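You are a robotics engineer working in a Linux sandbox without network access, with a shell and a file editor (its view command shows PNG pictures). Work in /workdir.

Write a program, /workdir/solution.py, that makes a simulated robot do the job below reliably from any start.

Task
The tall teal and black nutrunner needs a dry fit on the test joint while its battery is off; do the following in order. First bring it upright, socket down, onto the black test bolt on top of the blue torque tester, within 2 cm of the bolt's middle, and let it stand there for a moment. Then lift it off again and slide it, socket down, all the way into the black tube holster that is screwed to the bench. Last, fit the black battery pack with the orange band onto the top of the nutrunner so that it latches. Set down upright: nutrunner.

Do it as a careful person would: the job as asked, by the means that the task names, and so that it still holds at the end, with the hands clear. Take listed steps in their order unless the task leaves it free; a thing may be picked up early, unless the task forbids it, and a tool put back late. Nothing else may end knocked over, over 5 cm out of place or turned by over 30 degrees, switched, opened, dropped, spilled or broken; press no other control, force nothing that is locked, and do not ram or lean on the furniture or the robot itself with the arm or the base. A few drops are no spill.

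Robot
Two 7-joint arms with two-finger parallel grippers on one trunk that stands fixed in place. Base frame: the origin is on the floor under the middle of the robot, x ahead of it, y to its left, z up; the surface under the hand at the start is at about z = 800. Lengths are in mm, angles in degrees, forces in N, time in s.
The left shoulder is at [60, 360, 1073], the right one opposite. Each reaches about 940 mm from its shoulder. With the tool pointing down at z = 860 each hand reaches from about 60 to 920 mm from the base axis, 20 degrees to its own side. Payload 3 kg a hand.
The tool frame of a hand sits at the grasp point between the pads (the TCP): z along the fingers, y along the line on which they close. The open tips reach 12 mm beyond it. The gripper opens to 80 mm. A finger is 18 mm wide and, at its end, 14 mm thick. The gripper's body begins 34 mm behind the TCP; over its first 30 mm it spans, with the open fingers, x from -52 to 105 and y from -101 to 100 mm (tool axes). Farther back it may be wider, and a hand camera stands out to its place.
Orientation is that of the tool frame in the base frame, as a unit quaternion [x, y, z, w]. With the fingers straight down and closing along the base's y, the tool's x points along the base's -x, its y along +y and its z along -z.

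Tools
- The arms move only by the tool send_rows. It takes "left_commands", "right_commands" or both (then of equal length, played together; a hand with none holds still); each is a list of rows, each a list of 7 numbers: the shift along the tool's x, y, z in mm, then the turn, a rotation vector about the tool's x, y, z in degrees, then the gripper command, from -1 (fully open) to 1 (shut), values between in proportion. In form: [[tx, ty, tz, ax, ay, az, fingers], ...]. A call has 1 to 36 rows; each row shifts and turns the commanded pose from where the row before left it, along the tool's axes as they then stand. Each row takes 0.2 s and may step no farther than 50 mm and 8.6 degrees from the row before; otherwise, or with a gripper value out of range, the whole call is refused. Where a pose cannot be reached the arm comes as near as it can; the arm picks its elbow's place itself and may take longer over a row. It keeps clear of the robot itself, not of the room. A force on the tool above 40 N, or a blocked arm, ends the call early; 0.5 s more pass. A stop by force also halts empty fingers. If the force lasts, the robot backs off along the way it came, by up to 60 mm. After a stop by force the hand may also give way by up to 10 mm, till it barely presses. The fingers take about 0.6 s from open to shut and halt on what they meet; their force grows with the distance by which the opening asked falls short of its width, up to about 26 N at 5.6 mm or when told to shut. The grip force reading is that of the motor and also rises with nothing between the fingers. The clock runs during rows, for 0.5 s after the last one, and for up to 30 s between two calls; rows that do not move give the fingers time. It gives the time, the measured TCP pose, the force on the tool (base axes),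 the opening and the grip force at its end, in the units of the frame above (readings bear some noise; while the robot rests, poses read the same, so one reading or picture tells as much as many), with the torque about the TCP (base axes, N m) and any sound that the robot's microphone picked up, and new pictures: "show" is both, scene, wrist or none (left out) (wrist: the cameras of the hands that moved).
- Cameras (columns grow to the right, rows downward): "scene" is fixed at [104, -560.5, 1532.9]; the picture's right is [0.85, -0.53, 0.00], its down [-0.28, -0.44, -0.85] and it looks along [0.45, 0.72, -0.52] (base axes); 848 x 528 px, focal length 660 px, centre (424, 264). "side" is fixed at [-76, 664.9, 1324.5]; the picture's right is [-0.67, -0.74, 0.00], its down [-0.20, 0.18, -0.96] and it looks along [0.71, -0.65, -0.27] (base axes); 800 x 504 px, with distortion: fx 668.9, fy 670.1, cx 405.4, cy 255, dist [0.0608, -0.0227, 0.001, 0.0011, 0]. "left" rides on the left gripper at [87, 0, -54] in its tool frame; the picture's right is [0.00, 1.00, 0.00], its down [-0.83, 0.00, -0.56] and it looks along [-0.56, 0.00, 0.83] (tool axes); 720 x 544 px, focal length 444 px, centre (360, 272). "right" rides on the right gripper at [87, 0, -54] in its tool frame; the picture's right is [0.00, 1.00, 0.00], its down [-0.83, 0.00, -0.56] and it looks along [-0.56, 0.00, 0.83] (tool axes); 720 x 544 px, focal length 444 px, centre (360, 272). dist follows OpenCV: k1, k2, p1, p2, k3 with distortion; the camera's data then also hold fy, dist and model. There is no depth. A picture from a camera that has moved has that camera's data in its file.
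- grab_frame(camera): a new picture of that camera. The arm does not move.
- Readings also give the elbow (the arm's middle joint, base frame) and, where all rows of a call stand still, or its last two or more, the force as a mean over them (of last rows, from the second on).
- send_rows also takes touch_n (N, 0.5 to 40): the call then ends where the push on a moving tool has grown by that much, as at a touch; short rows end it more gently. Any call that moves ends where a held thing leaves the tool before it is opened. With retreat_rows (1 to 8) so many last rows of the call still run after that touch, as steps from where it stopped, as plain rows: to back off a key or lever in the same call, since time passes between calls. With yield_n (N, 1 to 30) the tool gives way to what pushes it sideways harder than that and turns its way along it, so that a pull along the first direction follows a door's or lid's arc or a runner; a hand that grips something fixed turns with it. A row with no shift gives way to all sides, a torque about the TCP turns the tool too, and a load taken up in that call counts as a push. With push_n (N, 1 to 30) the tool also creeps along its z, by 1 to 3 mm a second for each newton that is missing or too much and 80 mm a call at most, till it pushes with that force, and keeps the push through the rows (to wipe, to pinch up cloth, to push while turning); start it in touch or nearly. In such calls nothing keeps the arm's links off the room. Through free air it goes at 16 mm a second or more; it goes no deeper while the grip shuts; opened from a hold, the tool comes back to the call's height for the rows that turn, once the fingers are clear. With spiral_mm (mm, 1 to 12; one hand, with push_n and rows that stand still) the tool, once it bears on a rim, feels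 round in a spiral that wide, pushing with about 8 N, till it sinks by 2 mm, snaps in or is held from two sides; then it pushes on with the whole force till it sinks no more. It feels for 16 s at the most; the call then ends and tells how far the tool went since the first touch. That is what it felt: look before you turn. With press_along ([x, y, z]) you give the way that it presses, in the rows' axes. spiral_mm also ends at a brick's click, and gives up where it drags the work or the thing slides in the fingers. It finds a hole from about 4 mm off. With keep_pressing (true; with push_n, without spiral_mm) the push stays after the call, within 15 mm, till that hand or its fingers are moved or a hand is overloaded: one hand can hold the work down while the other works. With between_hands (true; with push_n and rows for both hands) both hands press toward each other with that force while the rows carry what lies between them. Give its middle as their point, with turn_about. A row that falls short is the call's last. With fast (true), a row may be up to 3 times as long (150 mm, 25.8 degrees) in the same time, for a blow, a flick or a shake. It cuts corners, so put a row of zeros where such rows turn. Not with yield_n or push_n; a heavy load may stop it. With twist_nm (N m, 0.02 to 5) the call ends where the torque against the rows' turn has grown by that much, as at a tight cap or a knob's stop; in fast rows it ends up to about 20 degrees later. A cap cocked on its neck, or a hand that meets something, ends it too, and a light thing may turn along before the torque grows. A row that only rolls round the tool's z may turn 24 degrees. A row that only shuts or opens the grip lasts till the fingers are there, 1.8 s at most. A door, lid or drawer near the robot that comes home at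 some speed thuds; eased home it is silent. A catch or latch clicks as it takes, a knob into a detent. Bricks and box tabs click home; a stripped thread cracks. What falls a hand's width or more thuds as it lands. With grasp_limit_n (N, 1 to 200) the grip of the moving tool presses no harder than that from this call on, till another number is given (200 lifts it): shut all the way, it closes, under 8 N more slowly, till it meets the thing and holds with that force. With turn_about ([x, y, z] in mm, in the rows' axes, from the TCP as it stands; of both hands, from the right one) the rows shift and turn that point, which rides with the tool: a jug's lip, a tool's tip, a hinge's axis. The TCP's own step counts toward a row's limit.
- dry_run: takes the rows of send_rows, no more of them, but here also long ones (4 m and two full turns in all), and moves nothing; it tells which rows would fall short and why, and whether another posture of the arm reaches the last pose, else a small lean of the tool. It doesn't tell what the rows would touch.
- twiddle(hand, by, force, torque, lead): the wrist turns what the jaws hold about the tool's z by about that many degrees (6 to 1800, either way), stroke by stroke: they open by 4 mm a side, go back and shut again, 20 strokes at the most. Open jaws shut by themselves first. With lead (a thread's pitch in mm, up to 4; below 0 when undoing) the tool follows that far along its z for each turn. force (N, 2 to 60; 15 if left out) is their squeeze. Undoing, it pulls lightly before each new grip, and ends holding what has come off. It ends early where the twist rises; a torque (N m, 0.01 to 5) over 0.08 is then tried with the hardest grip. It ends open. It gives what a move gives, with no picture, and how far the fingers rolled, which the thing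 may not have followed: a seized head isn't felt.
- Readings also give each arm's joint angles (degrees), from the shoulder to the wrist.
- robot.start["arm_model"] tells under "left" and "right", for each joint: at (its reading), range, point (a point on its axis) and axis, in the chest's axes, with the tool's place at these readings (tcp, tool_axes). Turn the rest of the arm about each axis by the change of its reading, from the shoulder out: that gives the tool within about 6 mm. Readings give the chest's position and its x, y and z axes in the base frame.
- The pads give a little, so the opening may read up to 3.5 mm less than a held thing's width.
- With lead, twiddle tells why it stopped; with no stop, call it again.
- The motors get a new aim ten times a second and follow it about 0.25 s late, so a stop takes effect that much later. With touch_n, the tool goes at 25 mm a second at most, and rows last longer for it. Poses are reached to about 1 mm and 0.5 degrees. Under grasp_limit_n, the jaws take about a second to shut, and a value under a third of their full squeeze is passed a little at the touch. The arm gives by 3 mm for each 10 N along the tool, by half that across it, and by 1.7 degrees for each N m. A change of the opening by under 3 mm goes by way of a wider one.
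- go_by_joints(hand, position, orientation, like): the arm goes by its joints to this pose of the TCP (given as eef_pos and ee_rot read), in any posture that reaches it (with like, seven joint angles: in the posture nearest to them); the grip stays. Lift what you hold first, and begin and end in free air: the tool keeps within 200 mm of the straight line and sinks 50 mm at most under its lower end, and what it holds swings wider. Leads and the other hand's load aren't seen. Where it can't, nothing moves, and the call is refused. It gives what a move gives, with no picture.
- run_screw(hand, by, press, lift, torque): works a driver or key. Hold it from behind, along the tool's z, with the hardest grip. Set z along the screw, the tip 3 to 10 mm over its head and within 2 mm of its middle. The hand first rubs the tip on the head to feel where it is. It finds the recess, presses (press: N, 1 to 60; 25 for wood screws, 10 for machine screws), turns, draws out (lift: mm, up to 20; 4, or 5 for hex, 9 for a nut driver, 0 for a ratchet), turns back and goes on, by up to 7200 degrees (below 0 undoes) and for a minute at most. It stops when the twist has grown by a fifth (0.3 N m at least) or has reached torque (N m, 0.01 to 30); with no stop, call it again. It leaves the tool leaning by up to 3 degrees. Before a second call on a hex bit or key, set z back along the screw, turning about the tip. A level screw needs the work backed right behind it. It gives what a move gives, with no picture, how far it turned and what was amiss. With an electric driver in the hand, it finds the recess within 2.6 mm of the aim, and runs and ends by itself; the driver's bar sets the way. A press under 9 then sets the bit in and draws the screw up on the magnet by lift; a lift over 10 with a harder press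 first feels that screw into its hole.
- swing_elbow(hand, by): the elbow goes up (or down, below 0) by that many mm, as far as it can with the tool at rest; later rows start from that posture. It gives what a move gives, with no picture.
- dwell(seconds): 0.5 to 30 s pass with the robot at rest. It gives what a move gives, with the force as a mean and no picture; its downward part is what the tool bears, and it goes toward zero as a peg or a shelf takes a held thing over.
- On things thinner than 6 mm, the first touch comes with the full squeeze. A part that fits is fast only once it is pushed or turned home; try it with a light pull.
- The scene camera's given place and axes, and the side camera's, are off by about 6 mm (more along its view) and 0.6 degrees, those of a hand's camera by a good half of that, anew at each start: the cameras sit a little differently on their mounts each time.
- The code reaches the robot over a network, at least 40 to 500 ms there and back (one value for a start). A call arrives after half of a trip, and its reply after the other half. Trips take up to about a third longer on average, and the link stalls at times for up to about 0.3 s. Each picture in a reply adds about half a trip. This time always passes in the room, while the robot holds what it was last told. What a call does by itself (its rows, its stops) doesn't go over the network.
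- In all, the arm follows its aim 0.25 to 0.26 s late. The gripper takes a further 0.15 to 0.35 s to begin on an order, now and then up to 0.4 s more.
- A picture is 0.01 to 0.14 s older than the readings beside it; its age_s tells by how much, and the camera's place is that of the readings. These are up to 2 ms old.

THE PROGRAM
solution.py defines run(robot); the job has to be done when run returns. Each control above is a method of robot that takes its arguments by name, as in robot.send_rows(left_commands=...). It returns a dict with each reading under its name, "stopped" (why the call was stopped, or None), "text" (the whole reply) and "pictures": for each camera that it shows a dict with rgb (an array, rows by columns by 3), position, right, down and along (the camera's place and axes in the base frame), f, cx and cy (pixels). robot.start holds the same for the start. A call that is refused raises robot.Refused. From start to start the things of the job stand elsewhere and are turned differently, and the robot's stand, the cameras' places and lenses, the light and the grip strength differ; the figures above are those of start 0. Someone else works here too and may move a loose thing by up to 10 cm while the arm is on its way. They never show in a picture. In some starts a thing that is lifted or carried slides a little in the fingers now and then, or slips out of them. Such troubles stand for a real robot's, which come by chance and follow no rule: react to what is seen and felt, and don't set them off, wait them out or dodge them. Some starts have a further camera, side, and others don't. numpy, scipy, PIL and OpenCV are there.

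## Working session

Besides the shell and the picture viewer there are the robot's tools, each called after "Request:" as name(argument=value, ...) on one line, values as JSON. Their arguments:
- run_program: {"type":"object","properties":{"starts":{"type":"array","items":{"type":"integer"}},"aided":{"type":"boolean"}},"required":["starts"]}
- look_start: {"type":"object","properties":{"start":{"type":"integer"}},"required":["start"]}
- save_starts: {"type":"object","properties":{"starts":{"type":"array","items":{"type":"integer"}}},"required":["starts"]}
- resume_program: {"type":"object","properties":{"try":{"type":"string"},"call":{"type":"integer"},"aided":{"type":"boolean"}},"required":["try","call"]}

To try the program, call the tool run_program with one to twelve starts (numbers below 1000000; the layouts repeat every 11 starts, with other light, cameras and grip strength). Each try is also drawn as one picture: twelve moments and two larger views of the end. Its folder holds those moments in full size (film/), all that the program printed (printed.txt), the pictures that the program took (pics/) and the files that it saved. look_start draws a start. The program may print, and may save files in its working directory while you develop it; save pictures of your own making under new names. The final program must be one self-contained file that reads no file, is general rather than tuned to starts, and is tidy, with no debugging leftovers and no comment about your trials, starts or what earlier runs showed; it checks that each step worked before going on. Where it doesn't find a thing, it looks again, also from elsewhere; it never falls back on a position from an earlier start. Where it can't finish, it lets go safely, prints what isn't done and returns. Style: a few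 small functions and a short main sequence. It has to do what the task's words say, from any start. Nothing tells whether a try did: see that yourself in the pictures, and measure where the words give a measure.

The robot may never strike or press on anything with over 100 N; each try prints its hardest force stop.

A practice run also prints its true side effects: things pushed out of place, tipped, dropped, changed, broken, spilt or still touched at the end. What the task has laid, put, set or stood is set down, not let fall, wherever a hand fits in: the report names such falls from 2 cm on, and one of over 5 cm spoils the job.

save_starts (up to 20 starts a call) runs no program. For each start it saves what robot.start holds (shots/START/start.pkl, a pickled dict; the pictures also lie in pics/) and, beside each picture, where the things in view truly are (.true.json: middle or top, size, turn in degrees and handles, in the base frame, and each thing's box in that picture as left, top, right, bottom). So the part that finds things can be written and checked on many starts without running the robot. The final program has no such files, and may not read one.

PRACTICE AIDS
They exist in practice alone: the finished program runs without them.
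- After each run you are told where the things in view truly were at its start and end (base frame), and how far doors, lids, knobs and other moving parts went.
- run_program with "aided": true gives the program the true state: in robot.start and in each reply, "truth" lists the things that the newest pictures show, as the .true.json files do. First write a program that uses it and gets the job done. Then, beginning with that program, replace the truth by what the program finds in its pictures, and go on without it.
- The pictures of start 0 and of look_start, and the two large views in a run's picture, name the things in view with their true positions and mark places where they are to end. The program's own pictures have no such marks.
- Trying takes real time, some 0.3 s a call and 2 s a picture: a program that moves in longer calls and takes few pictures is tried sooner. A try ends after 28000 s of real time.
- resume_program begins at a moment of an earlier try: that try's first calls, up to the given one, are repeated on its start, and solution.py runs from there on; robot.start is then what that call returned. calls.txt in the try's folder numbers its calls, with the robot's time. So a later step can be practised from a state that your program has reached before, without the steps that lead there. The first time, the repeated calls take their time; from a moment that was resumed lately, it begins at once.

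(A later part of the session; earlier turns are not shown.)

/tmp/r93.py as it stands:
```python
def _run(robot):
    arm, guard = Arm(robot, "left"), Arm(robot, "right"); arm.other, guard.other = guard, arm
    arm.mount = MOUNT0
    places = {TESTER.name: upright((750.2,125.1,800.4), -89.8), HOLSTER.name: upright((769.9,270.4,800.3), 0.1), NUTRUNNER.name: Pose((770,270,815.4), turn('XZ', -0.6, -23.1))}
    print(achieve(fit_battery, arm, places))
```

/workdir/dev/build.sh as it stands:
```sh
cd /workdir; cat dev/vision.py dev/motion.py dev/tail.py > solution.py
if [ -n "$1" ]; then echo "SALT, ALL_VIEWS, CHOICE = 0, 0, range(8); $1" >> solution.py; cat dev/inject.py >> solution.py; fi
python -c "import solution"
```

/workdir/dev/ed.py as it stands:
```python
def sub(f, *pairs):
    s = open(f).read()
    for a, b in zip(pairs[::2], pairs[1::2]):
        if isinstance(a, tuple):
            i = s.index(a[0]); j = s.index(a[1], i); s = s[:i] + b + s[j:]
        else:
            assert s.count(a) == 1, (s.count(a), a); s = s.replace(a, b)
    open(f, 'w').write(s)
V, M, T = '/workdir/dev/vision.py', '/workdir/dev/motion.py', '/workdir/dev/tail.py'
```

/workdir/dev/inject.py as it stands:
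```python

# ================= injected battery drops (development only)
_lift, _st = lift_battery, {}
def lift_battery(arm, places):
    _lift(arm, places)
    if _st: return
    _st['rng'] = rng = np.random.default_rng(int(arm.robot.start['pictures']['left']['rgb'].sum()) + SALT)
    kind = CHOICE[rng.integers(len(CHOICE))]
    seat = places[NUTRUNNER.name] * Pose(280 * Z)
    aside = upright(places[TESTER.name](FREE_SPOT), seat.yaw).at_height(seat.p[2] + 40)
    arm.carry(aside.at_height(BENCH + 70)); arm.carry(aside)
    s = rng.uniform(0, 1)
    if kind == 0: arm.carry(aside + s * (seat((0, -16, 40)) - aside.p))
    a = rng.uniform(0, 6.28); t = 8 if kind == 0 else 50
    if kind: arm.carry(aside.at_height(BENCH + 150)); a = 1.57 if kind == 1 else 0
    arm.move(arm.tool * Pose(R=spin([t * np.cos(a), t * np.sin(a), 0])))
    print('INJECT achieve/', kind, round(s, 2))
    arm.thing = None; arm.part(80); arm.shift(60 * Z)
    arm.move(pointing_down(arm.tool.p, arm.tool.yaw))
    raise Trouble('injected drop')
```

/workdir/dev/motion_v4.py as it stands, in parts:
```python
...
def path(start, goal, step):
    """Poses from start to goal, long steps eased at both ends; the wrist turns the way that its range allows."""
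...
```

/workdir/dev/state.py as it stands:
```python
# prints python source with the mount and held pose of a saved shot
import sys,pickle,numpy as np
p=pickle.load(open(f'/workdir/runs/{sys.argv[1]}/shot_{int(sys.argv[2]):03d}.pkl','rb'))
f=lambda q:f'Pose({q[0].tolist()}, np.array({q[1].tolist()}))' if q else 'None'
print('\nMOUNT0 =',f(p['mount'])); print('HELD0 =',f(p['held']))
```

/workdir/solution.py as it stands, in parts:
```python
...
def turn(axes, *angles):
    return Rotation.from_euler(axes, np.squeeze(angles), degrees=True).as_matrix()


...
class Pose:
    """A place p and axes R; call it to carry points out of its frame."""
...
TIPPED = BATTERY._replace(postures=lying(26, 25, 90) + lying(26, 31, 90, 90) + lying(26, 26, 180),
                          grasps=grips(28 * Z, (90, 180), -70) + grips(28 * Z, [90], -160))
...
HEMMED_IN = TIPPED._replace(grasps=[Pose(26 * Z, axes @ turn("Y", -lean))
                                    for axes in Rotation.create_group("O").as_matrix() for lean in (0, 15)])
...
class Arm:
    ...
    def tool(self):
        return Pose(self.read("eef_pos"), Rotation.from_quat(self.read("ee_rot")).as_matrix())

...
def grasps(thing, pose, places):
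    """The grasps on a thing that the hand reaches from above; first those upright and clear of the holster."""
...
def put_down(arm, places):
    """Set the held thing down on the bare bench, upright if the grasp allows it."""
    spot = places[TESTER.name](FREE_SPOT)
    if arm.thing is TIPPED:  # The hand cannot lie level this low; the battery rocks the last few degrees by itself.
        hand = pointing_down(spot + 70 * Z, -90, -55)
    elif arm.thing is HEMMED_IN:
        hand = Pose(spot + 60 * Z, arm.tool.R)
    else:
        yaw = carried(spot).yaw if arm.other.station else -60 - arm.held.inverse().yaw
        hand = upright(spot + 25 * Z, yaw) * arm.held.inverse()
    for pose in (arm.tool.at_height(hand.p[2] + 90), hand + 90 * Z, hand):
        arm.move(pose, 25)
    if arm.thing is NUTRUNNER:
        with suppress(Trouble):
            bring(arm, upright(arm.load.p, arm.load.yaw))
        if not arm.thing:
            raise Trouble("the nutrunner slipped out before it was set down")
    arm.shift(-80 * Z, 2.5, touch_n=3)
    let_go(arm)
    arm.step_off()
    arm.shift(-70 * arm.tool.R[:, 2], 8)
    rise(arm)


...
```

```bash
cd /workdir; python dev/brief.py 059 600; grep -E "LOOK|fit batt" runs/059_start93/printed.txt | sed -E 's/\| cor [^|]*//; s/achieve.fit_battery.//; s/lift_battery.//; s/take_hold.//g; s/  +/ /g' | cut -c1-130 | paste - - | head -24
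```

```text
== 059_start93 CRASH SystemError('dev time limit') ['1800.8'] touch508 touch559 hold61 down touch706 hold51 down touch856 hold51 down touch1010 hold51 down [1115s #30] battery will not stand up. touch1168 hold52 down touch1321 hold52 down touch1476 hold51 down touch1629 hold52 down [1729s #58] battery will not stand up. hold62 SLIP fit_battery/lift_battery/pu [1793s #62] battery slipped out of the left hand.
 LOOK 0 t 465.6 find/lookouts 	 fit battery 0.89 0.70 [616.3 105.9 825. ] yaw 2.3 tilt 90.0
 LOOK 1 t 485.8 reach_for | bat [641.0, 107.0, 825.0] -66.0 90	 fit battery 0.99 0.78 [615.7 105.7 824.7] yaw 3.3 tilt 90.0
 LOOK 2 t 493.9 reach_for | bat [641.0, 107.0, 825.0] -66.0 90	 fit battery 0.90 0.82 [615.9 105.7 824.9] yaw 3.3 tilt 90.0
 LOOK 3 t 502.0 reach_for | bat [641.0, 107.0, 825.0] -66.0 90	 fit battery 0.60 0.59 [615.5 105.7 825.1] yaw 3.2 tilt 90.0
 LOOK 4 t 536.7 reach_for | bat [641.0, 107.0, 825.0] -66.0 90	 fit battery 0.87 0.66 [614.9 105.8 824.4] yaw 3.0 tilt 90.0
 LOOK 5 t 544.8 reach_for | bat [641.0, 107.0, 825.0] -66.0 90	 fit battery 0.85 0.66 [615.3 105.8 824.6] yaw 3.0 tilt 90.0
 LOOK 6 t 553.0 reach_for | bat [641.0, 107.0, 825.0] -66.0 90	 fit battery 0.89 0.71 [615. 105.9 825.3] yaw 2.9 tilt 90.0
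 LOOK 7 t 586.7 reach_for | bat [641.0, 107.0, 825.0] -66.0 90	 fit battery 0.83 0.76 [614.9 104.9 825.1] yaw 3.4 tilt 90.0
 LOOK 8 t 594.9 reach_for | bat [641.0, 107.0, 825.0] -66.0 90	 fit battery 0.88 0.72 [615. 105.5 825.7] yaw 3.0 tilt 90.0
 LOOK 9 t 603.0 reach_for | bat [641.0, 107.0, 825.0] -66.0 90	 fit battery 0.91 0.74 [614.8 105.3 825.9] yaw 3.2 tilt 90.0
 LOOK 10 t 661.9 find/lookouts 	 fit battery 1.00 0.75 [541.3 142.1 824.9] yaw 4.0 tilt 90.0
 LOOK 11 t 682.4 reach_for | bat [567.0, 144.0, 825.0] 144.0 90	 fit battery 0.99 0.83 [541.6 142.5 824.5] yaw 3.5 tilt 90.0
 LOOK 12 t 690.6 reach_for | bat [567.0, 144.0, 825.0] 144.0 90	 fit battery 0.92 0.84 [541.7 142.6 824.8] yaw 3.4 tilt 90.0
 LOOK 13 t 698.7 reach_for | bat [567.0, 144.0, 825.0] 144.0 90	 fit battery 0.86 0.87 [541.8 142.5 825.4] yaw 3.4 tilt 90.0
 LOOK 14 t 735.0 reach_for | bat [567.0, 144.0, 825.0] 144.0 90	 fit battery 0.95 0.80 [540.9 142.6 824.1] yaw 3.3 tilt 90.0
 LOOK 15 t 743.2 reach_for | bat [567.0, 144.0, 825.0] 144.0 90	 fit battery 0.92 0.81 [540.9 142.3 824.3] yaw 3.3 tilt 90.0
 LOOK 16 t 751.3 reach_for | bat [567.0, 144.0, 825.0] 144.0 90	 fit battery 0.93 0.84 [540.9 142.5 825.1] yaw 3.3 tilt 90.0
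 LOOK 17 t 812.3 find/lookouts 	 fit battery 1.00 0.76 [539.4 143.8 824.9] yaw 3.3 tilt 90.0
 LOOK 18 t 832.7 reach_for | bat [565.0, 145.0, 825.0] 173.0 90	 fit battery 0.99 0.83 [539.7 143.6 824.6] yaw 3.6 tilt 90.0
 LOOK 19 t 840.9 reach_for | bat [565.0, 145.0, 825.0] 173.0 90	 fit battery 0.91 0.86 [539.8 144. 824.7] yaw 3.3 tilt 90.0
 LOOK 20 t 849.1 reach_for | bat [565.0, 145.0, 825.0] 173.0 90	 fit battery 0.86 0.88 [539.9 143.9 825. ] yaw 3.3 tilt 90.0
 LOOK 21 t 885.8 reach_for | bat [565.0, 145.0, 825.0] 173.0 90	 fit battery 0.95 0.79 [539. 144.3 824.1] yaw 3.1 tilt 90.0
 LOOK 22 t 893.8 reach_for | bat [565.0, 145.0, 825.0] 173.0 90	 fit battery 0.93 0.81 [538.9 143.8 824.4] yaw 3.2 tilt 90.0
 LOOK 23 t 901.9 reach_for | bat [565.0, 145.0, 825.0] 173.0 90	 fit battery 0.93 0.85 [539.5 143.9 824.9] yaw 3.1 tilt 90.0
```

```bash
cd /workdir; cat > /tmp/e.py <<'E'
import sys; sys.path.insert(0,'/workdir/dev')
from ed import *
sub(M,'''    elif arm.thing is HEMMED_IN:
        hand = Pose(spot + 60 * Z, arm.tool.R)
''','''    elif arm.thing is HEMMED_IN:  # It is turned so that the next grasp leans along the bench.
        next_grasp = arm.load * grasps(TIPPED, arm.load, places)[0]
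        hand = Pose(spot + 60 * Z, turn("Z", -90 - next_grasp.yaw) @ arm.tool.R)
''')
E
python /tmp/e.py; sh dev/build.sh; python dev/state.py 057_start93 39 >> solution.py; cat /tmp/r93.py >> solution.py
```

```text
(no output)
```

Request:
resume_program(try="057_start93", call=174, aided=true)

```text
start 93: the program ran to its end; ended at 1802 s after 389 calls; force stops 0; side effects: battery tipped; picture: runs/060_start93/film.png
truly, at the start (base frame, mm): cordless nutrunner middle [582.0, 83.0, 940.0], turned 170.0 degrees; torque tester middle [730.0, 125.0, 826.0], turned -90.0 degrees; tool holster top [770.0, 270.0, 812.0], turned -90.0 degrees; direction switch middle [554.0, 94.0, 1062.0], slid to 0.0 (shut 0.0, open 12.0); nutrunner trigger middle [577.0, 56.0, 1000.0], slid to -0.0 (shut 0.0, open 6.0); battery pack middle [530.0, -100.0, 826.0], turned -90.0 degrees; flange bolt middle [695.0, -85.0, 826.0], turned -44.0 degrees; left nest clamp middle [755.0, -269.0, 882.0], turned to 0.0 degrees (shut 0.0, open 100.0); flange bolt middle [695.0, -40.0, 826.0], turned -67.0 degrees; flange bolt middle [730.0, -85.0, 826.0], turned 25.0 degrees; alignment pin middle [695.0, -165.0, 827.0], turned -90.0 degrees; flange bolt middle [730.0, -40.0, 826.0], turned 2.0 degrees; flange bolt middle [695.0, 5.0, 826.0], turned -90.0 degrees; alignment pin middle [695.0, -200.0, 827.0], turned -70.0 degrees; flange bolt middle [730.0, 5.0, 826.0], turned -21.0 degrees; flange bolt middle [765.0, -40.0, 826.0], turned 71.0 degrees
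truly, at the end (base frame, mm): cordless nutrunner middle [770.0, 271.0, 955.0], turned -23.0 degrees; torque tester middle [730.0, 125.0, 826.0], turned -90.0 degrees; tool holster top [770.0, 270.0, 812.0], turned -90.0 degrees; direction switch middle [796.0, 256.0, 1077.0], slid to 0.1 (shut 0.0, open 12.0); battery pack middle [614.0, 148.0, 831.0], turned 56.0 degrees; nutrunner trigger middle [781.0, 297.0, 1015.0], slid to -0.0 (shut 0.0, open 6.0); test bolt middle [750.0, 125.0, 856.0], turned to 0.0 degrees (shut 0.0, open 790.0); flange bolt middle [695.0, 5.0, 826.0], turned -90.0 degrees; flange bolt middle [730.0, 5.0, 826.0], turned -21.0 degrees; flange bolt middle [695.0, -40.0, 826.0], turned -67.0 degrees; flange bolt middle [765.0, 5.0, 826.0], turned 48.0 degrees; flange bolt middle [730.0, -40.0, 826.0], turned 2.0 degrees; bolt tray middle [730.0, -40.0, 818.0], turned -90.0 degrees; flange bolt middle [765.0, -40.0, 826.0], turned 71.0 degrees; flange bolt middle [695.0, -85.0, 826.0], turned -44.0 degrees; scanner trigger middle [865.0, 102.0, 834.0], slid to -0.0 (shut 0.0, open 4.0)
truly, parts that move: direction switch slides from 0 (shut) to 12 (open) mm: 0 at the start, 0 to 0.1 on the way, 0.1 at the end; nutrunner trigger slides from 0 (shut) to 6 (open) mm: -0 at the start, -0 to -0 on the way, -0 at the end; left nest clamp turns from 0 (shut) to 100 (open) degrees: 0 at the start, 0 to 0 on the way, 0 at the end; test bolt turns from 0 (shut) to 790 (open) degrees: 0 at the start, 0 to 0 on the way, 0 at the end; right nest clamp turns from 0 (shut) to 100 (open) degrees: 0 at the start, 0 to 0 on the way, 0 at the end; scanner trigger slides from 0 (shut) to 4 (open) mm: -0 at the start, -0 to -0 on the way, -0 at the end
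                                                                                                                                                                                                                                                                                                                                                                                                                                                                                                                                                                                                                                                                                                                                                                                                                                                                                                                                                                                                                                                                                                                                                                                                                                                                                                                                                                                                                                                                                                                                                                                                                                                                                                                                                                                                                                                                                                                                                                                                                                                                                                                                                                                                                                                                                                                                                                                                                                                                                                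                                                                CRASH SystemError('dev time limit')
```

```bash
cd /workdir; python dev/brief.py 060 600
```

```text
== 060_start93 CRASH SystemError('dev time limit') ['1802.3'] touch508 touch558 hold62 down hold62 SLIP fit_battery/lift_battery/pu [714s #13] battery slipped out of the left hand. hold61 SLIP fit_battery/lift_battery/pu [783s #17] battery slipped out of the left hand. hold61 SLIP fit_battery/lift_battery/pu [855s #21] battery slipped out of the left hand. touch914 hold50 down touch1090 hold49 down hold50 down [1293s #41] Trouble: a move fell short (out of reach). touch1351 hold52 SLIP fit_battery/lift_battery/pu [1409s #48] battery slipped out of the left hand. touch1468 hold50 SLIP fit_battery/lift_battery/pu [1528s #55] battery slipped out of the left
```

```bash
cd /workdir && ls dev && wc -l dev/vision.py dev/motion.py && cat dev/final.sh dev/build.sh
```

```text
aided.py
base.py
bench.py
boltcheck.py
brief.py
build.sh
cal_test.py
depth.py
dims.py
dims2.py
e1.py
e2.py
e3.py
e4.py
e5.py
e6.py
e7.py
e8.py
ed.py
final.sh
final_044.py
final_046.py
ik.py
inject.py
inject2.py
lg.sh
m0.py
mont.py
motion.py
motion_old.py
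motion_v2.py
motion_v3.py
motion_v4.py
motion_v5.py
motion_v6.py
motion_v7.py
near.py
ortho.py
shots.py
state.py
summ.py
t1.py
t2.py
tail.py
vision.py
vision_v2.py
vision_v3.py
vision_v4.py
vision_v5.py
vision_v6.py
vision_v7.py
vt.py
x1.py
x2.py
x3.py
x4.py
x5.py
x6.py
  401 dev/vision.py
  538 dev/motion.py
  939 total
cd /workdir; cat dev/vision.py dev/motion.py | grep -v '^ *DEBUG(' > solution.py
python -c "import solution"; python -m pyflakes solution.py 2>/dev/null; awk 'length>120{print FILENAME": "FNR" long "length}' solution.py; grep -n "DEBUG\|truth\|pickle" solution.py; wc -l solution.py
cd /workdir; cat dev/vision.py dev/motion.py dev/tail.py > solution.py
if [ -n "$1" ]; then echo "SALT, ALL_VIEWS, CHOICE = 0, 0, range(8); $1" >> solution.py; cat dev/inject.py >> solution.py; fi
python -c "import solution"
```

```bash
cd /workdir && cat dev/vision.py
```

```text
"""Dry-fit the nutrunner on the test bolt, holster it and latch its battery on.

The left hand does the job; while it carries the nutrunner, the right one stays
loosely round the handle as a catch. Things are found by fitting outline models
to the pictures of the left hand's camera.
Lengths are in mm, angles in degrees, forces in N.
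"""
from collections import deque, namedtuple
from contextlib import suppress
from itertools import product

import cv2
import numpy as np
from scipy.spatial.transform import Rotation

Y, Z = np.eye(3)[1:]
CAMERA_AT = (87, 0, -54)            # a hand's camera, in its tool frame
SHOULDERS = {"left": (60, 360, 1073), "right": (60, -360, 1073)}
BENCH = 800
TRAVEL = 1170                       # a height of the hand that clears the standing nutrunner
ON_BOLT, IN_HOLSTER = 54.7, 15.5    # heights of the seated nutrunner's foot over the bench
FREE_SPOT = (-20, -185, 0)          # bare bench, in the tester's frame
PARKING = (560, -480, 1130), 15, 90  # place, yaw and lean of the idle right hand
POSTURE = [20, 10, 0, 135, 135, 60, -155]  # joint angles that hold the right hand level, its camera underneath
# Place, yaw and lean of the hand: to look over the bench, and to look at the fixtures from round their middle.
LOOKOUTS = [((420, 140, 1390), 0, -20), ((650, 120, 1270), -180, -20), ((620, 60, 1200), -10, -15),
            ((450, -40, 1280), -30, -20), ((540, 330, 1260), 0, -20)]
SIDES = [((-110, 20, 365), -15, -15), ((-10, 105, 360), -90, -10), ((-95, -135, 355), 55, 0)]
# Offsets, ever farther out, at which to try a fit.
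PROBES = [0.5 * k ** 0.5 * np.array([np.cos(2.4 * k), np.sin(2.4 * k)]) for k in (0, *range(20))]
# Slacks: how far a fitted pose may be expected to shift along and turn about each axis.
LEVEL = np.array([20, 20, 1, 0.01, 0.01, 20])   # a thing on the bench
IN_HAND = np.array([5, 5, 5, 5, 5, 4])          # a thing at the fingers
SLIDE = np.array([5, 5, 10, 8, 8, 10])          # one that has slid in them
MOUNT = np.array([3, 3, 3, 0.35, 0.35, 0.35])   # the camera on the hand


# ---------------------------------------------------------------- geometry

def turn(axes, *angles):
    return Rotation.from_euler(axes, np.squeeze(angles), degrees=True).as_matrix()


def spin(vector):
    return Rotation.from_rotvec(vector, degrees=True).as_matrix()


def wrap(angle, middle=0.0, span=360.0):
    return (angle - middle + span / 2) % span - span / 2 + middle


def bearing(vector):
    return np.degrees(np.arctan2(vector[1], vector[0]))


class Pose:
    """A place p and axes R; call it to carry points out of its frame."""

    def __init__(self, p=(0, 0, 0), R=np.eye(3)):
        self.p, self.R = np.array(p, float), R

    def __call__(self, points):
        return np.asarray(points) @ self.R.T + self.p

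    def __mul__(self, other):
        return Pose(self(other.p), self.R @ other.R)

    def __add__(self, shift):
        return Pose(self.p + shift, self.R)

    def at_height(self, z):
        return self + (z - self.p[2]) * Z

    def inverse(self):
        return Pose(-self.p @ self.R, self.R.T)

    @property
    def rotation(self):
        return Rotation.from_matrix(self.R).as_rotvec(degrees=True)

    @property
    def yaw(self):
        return bearing(self.R[:, 1]) - 90

    @property
    def tilt(self):
        return np.degrees(np.arccos(np.clip(self.R[2, 2], -1, 1)))


def upright(p, yaw):
    return Pose(p, turn("Z", yaw))


def pointing_down(p, yaw, lean=0.0):
    """A pose of the hand; its fingers lean toward the yaw, and its camera is on the other side."""
    return Pose(p, turn("ZY", yaw, 180 - lean))


def heading(p, side="left"):
    return bearing(np.subtract(p, SHOULDERS[side]))


def carried(p):
    """The nutrunner's pose at a place, with its trigger turned away from the right hand."""
    return upright(p, heading(p, "right") - 65)


def overreach(hand, side="left"):
    """The shift by which a hand lies beyond the arm's stretch, if at all; the right hand's is along its fingers."""
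    shoulder = hand.inverse()(SHOULDERS[side])
    span = hand(turn("Z", bearing(shoulder)) @ (88, 0, -207)) - SHOULDERS[side]
    excess = span * max(1 - 708 / np.linalg.norm(span), 0)
    return excess if side == "left" else 1.2 * np.linalg.norm(excess) * hand.R[:, 2]


# ---------------------------------------------------------------- shapes

def lathe(*profile, at=(0, 0)):
    """Points of a round part, from (radius, height) pairs."""
    a = np.linspace(0, 2 * np.pi, 40, endpoint=False)
    return np.vstack([np.c_[at[0] + r * np.cos(a), at[1] + r * np.sin(a), 0 * a + z] for r, z in profile])


def block(x, y, z, rounding=0.0):
    """Points of a box with rounded edges, from its three spans."""
    ball = np.array([d for d in product((-1, -0.4, 0, 0.4, 1), repeat=3) if max(map(abs, d)) == 1])
    ball = rounding * ball / np.linalg.norm(ball, axis=1, keepdims=True)
    middle, half = np.mean([x, y, z], axis=1), np.ptp([x, y, z], axis=1) / 2 - rounding
    corners = [middle + half * s + ball[(ball * s >= 0).all(axis=1)] for s in product((-1, 1), repeat=3)]
    return np.unique(np.vstack(corners), axis=0)


def standing(*heights):
    return [upright((BENCH + height) * Z, yaw) for height in heights for yaw in range(0, 360, 20)]


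def lying(middle, height, tilt, roll=0):
    """Postures all round of a tilted thing whose middle is at a height over the bench."""
    return [posture * Pose(R=turn("YZ", tilt, roll)) * Pose(-middle * Z) for posture in standing(height)]


def grips(at, yaws, lean):
    return [pointing_down(at, yaw, lean) for yaw in yaws]


# A thing is a set of convex parts round the middle of its foot; a part hides those of its own and of lower layers.
# Colours are relative to the bench top. A thing is looked for in its postures, and turned by each of its yaws.
Part = namedtuple("Part", "layer colour points")
Thing = namedtuple("Thing", "name anchor postures parts grasps yaws", defaults=[(), [0]])
BLACK, DARK, GREY, PALE = [(level,) * 3 for level in (0.17, 0.45, 0.66, 1)]
TEAL, ORANGE, BLUE = (0.27, 0.38, 0.39), (0.75, 0.35, 0.19), (0.39, 0.53, 0.71)

# The nutrunner's trigger and contact plate are on its +y side, the direction switch on its +x side.
# The left hand holds it by the head; the right one makes a loose collar round the handle.
HEAD_GRASP, COLLAR = pointing_down((0, 1, 260), 0, 6), pointing_down(190 * Z, 90, 90)
NUTRUNNER = Thing("nutrunner", (0, 0, 240), standing(0, IN_HOLSTER, ON_BOLT), [
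    Part(0, BLACK, lathe((11.7, 0), (11.7, 33))),
    Part(0, BLACK, lathe((13.2, 33), (13.2, 92))),
    Part(1, GREY, lathe((14.2, 92), (21.8, 104.2), (22.9, 139.3))),
    Part(2, BLACK, lathe((20.2, 146.3), (22, 190), (19.4, 244))),
    Part(2, ORANGE, block((-7.7, 7.7), (20, 32.2), (178.3, 222), 4)),
    Part(3, TEAL, block((-24.8, 24.8), (-30.9, 30.6), (244.5, 280), 7.1)),
    Part(3, TEAL, block((-16.6, 16.6), (31, 34.2), (271.7, 289.5))),
    Part(3, ORANGE, block((25, 33.8), (-13, 1), (255, 268.4), 2))],
    [HEAD_GRASP], [0, 180])
# The battery's contacts are on its +y end.
CASE = block((-24.9, 24.9), (-30.9, 30.9), (0, 52), 6)
BATTERY = Thing("battery", (0, 0, 40), standing(0), [
    Part(0, BLACK, CASE.clip(max=(50, 50, 37.3))),
    Part(1, ORANGE, block((-25.4, 25.4), (-31.4, 31.4), (36.7, 42.8), 2.4)),
    Part(2, BLACK, CASE.clip(min=(-50, -50, 42.1)))],
    grips(28 * Z, (90, 270), 0) + grips(28 * Z, range(0, 360, 90), 15))
TIPPED = BATTERY._replace(postures=lying(26, 25, 90) + lying(26, 31, 90, 90) + lying(26, 26, 180),
                          grasps=grips(28 * Z, (90, 180), -70) + grips(28 * Z, [90], -160))
# Where the hand has no room to stand a tipped battery up, it first moves it into the open as it lies.
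HEMMED_IN = TIPPED._replace(grasps=[Pose(26 * Z, axes @ turn("Y", -lean))
                                    for axes in Rotation.create_group("O").as_matrix() for lean in (0, 15)])
# The tester's frame lies under its test bolt.
TESTER = Thing("torque tester", (0, -20, 40), standing(0), [
    Part(0, BLUE, block((-54.8, 54.8), (-79.9, 39.8), (0, 40), 4.3)),
    Part(1, PALE, block((-35, 35), (-68.1, -42.1), (40, 40.5))),
    Part(1, DARK, lathe((19.6, 40), (19.6, 51.2), (18.6, 52.2)))])
HOLSTER = Thing("holster", (0, 0, 20), standing(0), [
    Part(0, DARK, block((-49.8, 49.8), (-49.8, 49.8), (0, 7.5))),
    *[Part(1, PALE, lathe((6.2, 7.5), (6.2, 8.5), (4.5, 11), at=at)) for at in product((-38, 38), repeat=2)],
    Part(2, BLACK, lathe((21.4, 7.5), (21.4, 93.7)))])
FINGER = np.vstack([block((-11, 11), (-3, 17), (0, 15)), block((-13, 13), (0, 32), (-34, -25))])


# ---------------------------------------------------------------- vision

Sighting = namedtuple("Sighting", "support likeness thing pose")


def features(rgb):
    """Darkness and two hues of colours that are relative to the bench top."""
    r, g, b = np.moveaxis(np.asarray(rgb, np.float32), -1, 0)
    light = (r + g + b) / 3
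    return np.stack([np.maximum(0.85 - light, 0), *[1.2 * (c - g) / (light + 0.15) for c in (r, b)]], -1)


def fill(image, pixels, value):
    cv2.fillConvexPoly(image, cv2.convexHull(np.round(8 * pixels).astype(np.int32)), value, shift=3)


class View:
    """A picture of the hand camera, with the camera's corrected pose."""

    def __init__(self, picture, mount, tool):
        axes = np.c_[picture["right"], picture["down"], picture["along"]]
        self.camera = Pose(tool(CAMERA_AT), Rotation.from_matrix(axes).as_matrix()) * mount
        self.f, self.centre = picture["f"], np.array([picture["cx"], picture["cy"]]) - 0.5
        self.rgb = picture["rgb"].astype(np.float32)
        light = self.rgb.mean(axis=2)
        low, high = np.percentile(light, [65, 90])
        self.rgb /= np.median(self.rgb[(light >= low) & (light <= high)], axis=0) + 1
        self.soft, self.small = cv2.GaussianBlur(self.rgb, (0, 0), 0.8), {}
        self.clear = np.ones(light.shape, np.uint8)

    def project(self, points):
        local = self.camera.inverse()(points)
        return self.centre + self.f * local[..., :2] / np.maximum(local[..., 2:], 10)

    def onto(self, pixel, z):
        """The point at height z that a pixel shows."""
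        ray = self.camera.R @ np.r_[(pixel - self.centre) / self.f, 1]
        return self.camera.p + ray * (z - self.camera.p[2]) / min(ray[2], -0.05)

    def shrunk(self, zoom):
        """The picture's features at a smaller size, and as a fourth channel where it is clear."""
        if zoom not in self.small:
            full = np.dstack([features(self.rgb) * self.clear[..., None], self.clear])
            self.small[zoom] = cv2.resize(full, None, fx=zoom, fy=zoom, interpolation=cv2.INTER_AREA)
        return self.small[zoom]

    def hide(self, points):
        fill(self.clear, self.project(points), 0)


def sample(image, pixels):
    return cv2.remap(image, pixels.astype(np.float32), None, cv2.INTER_LINEAR)


def back_to_front(view, thing, pose):
    """A thing's parts; seen from under its anchor, their layers hide each other the other way round."""
    if pose.inverse()(view.camera.p)[2] > thing.anchor[2]:
        return thing.parts
    return [part._replace(layer=-part.layer) for part in thing.parts[::-1]]


def outline(view, thing, pose):
    """Points on the visible outlines of a thing's parts, and their normals in the picture."""
    rims = []
    for part in back_to_front(view, thing, pose):
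        points = pose(part.points)
        pixels = view.project(points)
        ring = cv2.convexHull(pixels.astype(np.float32), returnPoints=False)[:, 0]
        ring = np.r_[ring, ring[0]]
        sides = np.diff(pixels[ring], axis=0)
        lengths = np.linalg.norm(sides, axis=1) + 1e-9
        normals = sides[:, ::-1] * (1, -1) / lengths[:, None]
        rims.append((part, points[ring], lengths, normals, (normals * pixels[ring[:-1]]).sum(axis=1)))
    found = []
    for part, corners, lengths, normals, _ in rims:
        marks = np.r_[0, np.cumsum(lengths)]
        steps = np.linspace(0, marks[-1], int(np.clip(marks[-1] / 3, 8, 160)), endpoint=False)
        points = np.stack([np.interp(steps, marks, c) for c in corners.T], axis=1)
        pixels = view.project(points)
        seen = sample(view.clear, pixels[None])[0] > 0
        for other, _, _, walls, offsets in rims:
            if other is not part and other.layer >= part.layer:
                seen &= (pixels @ walls.T - offsets).max(axis=1) > 1
        found.append(np.c_[points, normals[np.searchsorted(marks, steps, "right") - 1]][seen])
    return np.hsplit(np.vstack(found), [3])


def edges(view, points, normals, reach):
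    """For outline points, the distance in pixels to an edge within about reach mm, and how clear it is."""
    width = np.clip(reach * view.f / np.linalg.norm(points - view.camera.p, axis=1), 2, 30)[:, None]
    steps = np.arange(-2 * np.ceil(width.max()), 2 * np.ceil(width.max()) + 0.1, 0.5)
    pixels = view.project(points)[:, None] + steps[:, None] * normals[:, None]
    along = normals[:, None, ::-1] * (1, -1)
    colours = sum(sample(view.soft, pixels + k * along) for k in (-1.5, 0, 1.5)) / 3
    slope = np.linalg.norm(np.gradient(colours, 0.5, axis=1), axis=2)
    contrast = slope / (colours.mean(axis=2) + 0.15) * cv2.erode(sample(view.clear, pixels), np.ones((1, 7)))
    peak = (slope > np.roll(slope, 1, axis=1)) & (slope >= np.roll(slope, -1, axis=1))
    merit = peak * np.minimum(contrast, 0.6) * np.exp(-(steps / width) ** 2)
    row, best = np.arange(len(points)), merit[:, 1:-1].argmax(axis=1) + 1
    before, at, after = (slope[row, best + k] for k in (-1, 0, 1))
    fine = np.clip(0.25 * (after - before) / np.maximum(2 * at - before - after, 1e-6), -0.25, 0.25)
    return steps[best] + fine, np.clip(contrast[row, best] / 0.15 - 0.25, 0, 1), width[:, 0]


def edge_terms(view, thing, pose, reach):
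    """Edge distances, their weights and scales, and their slopes by the thing's and the camera's pose."""
    points, normals = outline(view, thing, pose)
    if not len(points):
        return np.zeros((0, 15))
    local = view.camera.inverse()(points)
    slope = np.c_[normals, -(normals * local[:, :2]).sum(axis=1) / local[:, 2]] * view.f / local[:, 2:]
    outer = slope @ view.camera.R.T
    return np.c_[np.transpose(edges(view, points, normals, reach)),
                 outer, np.radians(np.cross(points - pose(thing.anchor), outer)),
                 -slope, -np.radians(np.cross(local, slope))]


def fit(views, things, poses, slack, mount_slack=np.zeros(6), reaches=(6, 4, 2.5, 1.5, 1, 0.7)):
    """Fit the things' outlines to the views. Slack is how far each may shift and turn.

    Returns their poses and the correction of the camera's mount, which the views take on.
    """
    poses, mount = list(poses), Pose()
    slack = np.r_[np.tile(slack, len(things)), mount_slack]
    moved = np.zeros(len(slack))
    for reach in reaches:
        rows = []
        for view, (k, thing) in product(views, enumerate(things)):
            terms = edge_terms(view, thing, poses[k], reach)
            rows.append(np.c_[terms[:, :3], np.kron(np.eye(len(things))[k], terms[:, 3:9]), terms[:, 9:]])
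        rows = np.vstack(rows)
        (miss, clear, width), slopes, step = rows[:, :3].T, rows[:, 3:] * slack, 0 * moved
        for scale in (1, 0.6, 0.4, 0.3):
            weighted = slopes.T * clear / (1 + ((miss - slopes @ step) / (scale * width)) ** 2) / width ** 2
            step = np.linalg.solve(weighted @ slopes + np.eye(len(slack)), weighted @ miss - moved)
        moved += step
        *changes, camera = [Pose(d[:3], spin(d[3:])) for d in (step * slack).reshape(-1, 6)]
        for k, change in enumerate(changes):
            pivot = poses[k](things[k].anchor)
            poses[k] = change * (poses[k] + -pivot) + pivot
        mount = mount * camera
        for view in views:
            view.camera = view.camera * camera
    return poses, mount


def support(view, thing, pose):
    """The share of a thing's visible outline that lies on edges of the picture."""
    miss, clear, width = edge_terms(view, thing, pose, 1)[:, :3].T
    return (np.sqrt(clear) * (abs(miss) < 0.5 * width)).sum() / max(len(miss), 45)


def match(view, thing, pose, radius):
    """Slide a drawing of the thing over the picture, up to radius pixels; the likeness and the best pose."""
    anchor, parts = pose(thing.anchor), back_to_front(view, thing, pose)
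    zoom = 1 / np.clip(np.round(3.5 * view.f / np.linalg.norm(anchor - view.camera.p)), 2, 8)
    shapes = [(view.project(pose(part.points)) + 0.5) * zoom - 0.5 for part in parts]
    corner = np.floor(np.vstack(shapes).min(axis=0)).clip(-60, 400) - 5
    size = (np.vstack(shapes).max(axis=0) - corner + 6).clip(12, 300).astype(int)
    drawing, inside = np.zeros((*size[::-1], 3), np.float32), np.zeros(size[::-1], np.float32)
    for part, shape in zip(parts, shapes):
        fill(drawing, shape - corner, features(part.colour).tolist())
        fill(inside, shape - corner, 1)
    margin = int(radius * zoom)
    patch = cv2.warpAffine(view.shrunk(zoom), np.c_[np.eye(2), margin - corner], tuple(size + 2 * margin))
    weight = cv2.dilate(inside, np.ones((7, 7))) * (1 if radius else patch[..., 3])
    drawing[..., 0] -= (weight * drawing[..., 0]).sum() / (weight.sum() + 1)
    drawing *= weight[..., None]
    common, square, light = (cv2.matchTemplate(a, b, cv2.TM_CCORR) for a, b in (
        (patch[..., :3], drawing), ((patch[..., :3] ** 2).sum(axis=2), weight), (patch[..., 0], weight)))
    likeness = 2 * common / (square - light ** 2 / (weight.sum() + 1) + (drawing ** 2).sum() + 1)
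    _, best, _, place = cv2.minMaxLoc(likeness)
    pixel = view.project(anchor) + (np.array(place) - margin) / zoom
    return best, pose + (view.onto(pixel, anchor[2]) - anchor)


def sighting(view, thing, guess, slack):
    """The fit from a guess, rated by its outline and by its colours."""
    (pose,), _ = fit([view], [thing], [guess], slack)
    return Sighting(support(view, thing, pose), match(view, thing, pose, 0)[0], thing, pose)


def best_of(sightings):
    return max(sightings, key=lambda s: s.support + s.likeness, default=Sighting(0, 0, None, None))


def best_fit(view, guesses, least_likeness):
    """The best fit from any of the guesses (thing, pose), as such a pair; None if none is convincing."""
    best = best_of(sighting(view, thing, guess * upright(0 * Z, yaw), LEVEL)
                   for thing, guess in guesses for yaw in thing.yaws)
    DEBUG('fit', *([best.thing.name, best.support, best.likeness, best.pose] if best.thing else []))
    return (best.thing, best.pose) if best.support > 0.6 and best.likeness > least_likeness else None


def refind(view, thing, pose):
    """Look for a thing close to where it should be."""
    return best_fit(view, [(thing, pose), (thing, match(view, thing, pose, 30)[1])], 0.3)


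def search(view, *things):
    """Look all over a picture for one of the things."""
    guesses = []
    for thing in things:
        matches = []
        for pixel in product(range(60, 720, 120), range(54, 544, 109)):
            if 200 < view.onto(pixel, BENCH)[0] < 1000:
                anchors = [posture(thing.anchor) for posture in thing.postures]
                poses = [posture + (view.onto(pixel, a[2]) - a) for posture, a in zip(thing.postures, anchors)]
                matches += sorted((match(view, thing, pose, 63) for pose in poses), key=lambda m: -m[0])[:4]
        matches.sort(key=lambda m: -m[0])
        guesses += [(thing, pose) for _, pose in matches if abs(pose.p[1] - 150) < 550][:16]
    return best_fit(view, guesses, 0.42)
```

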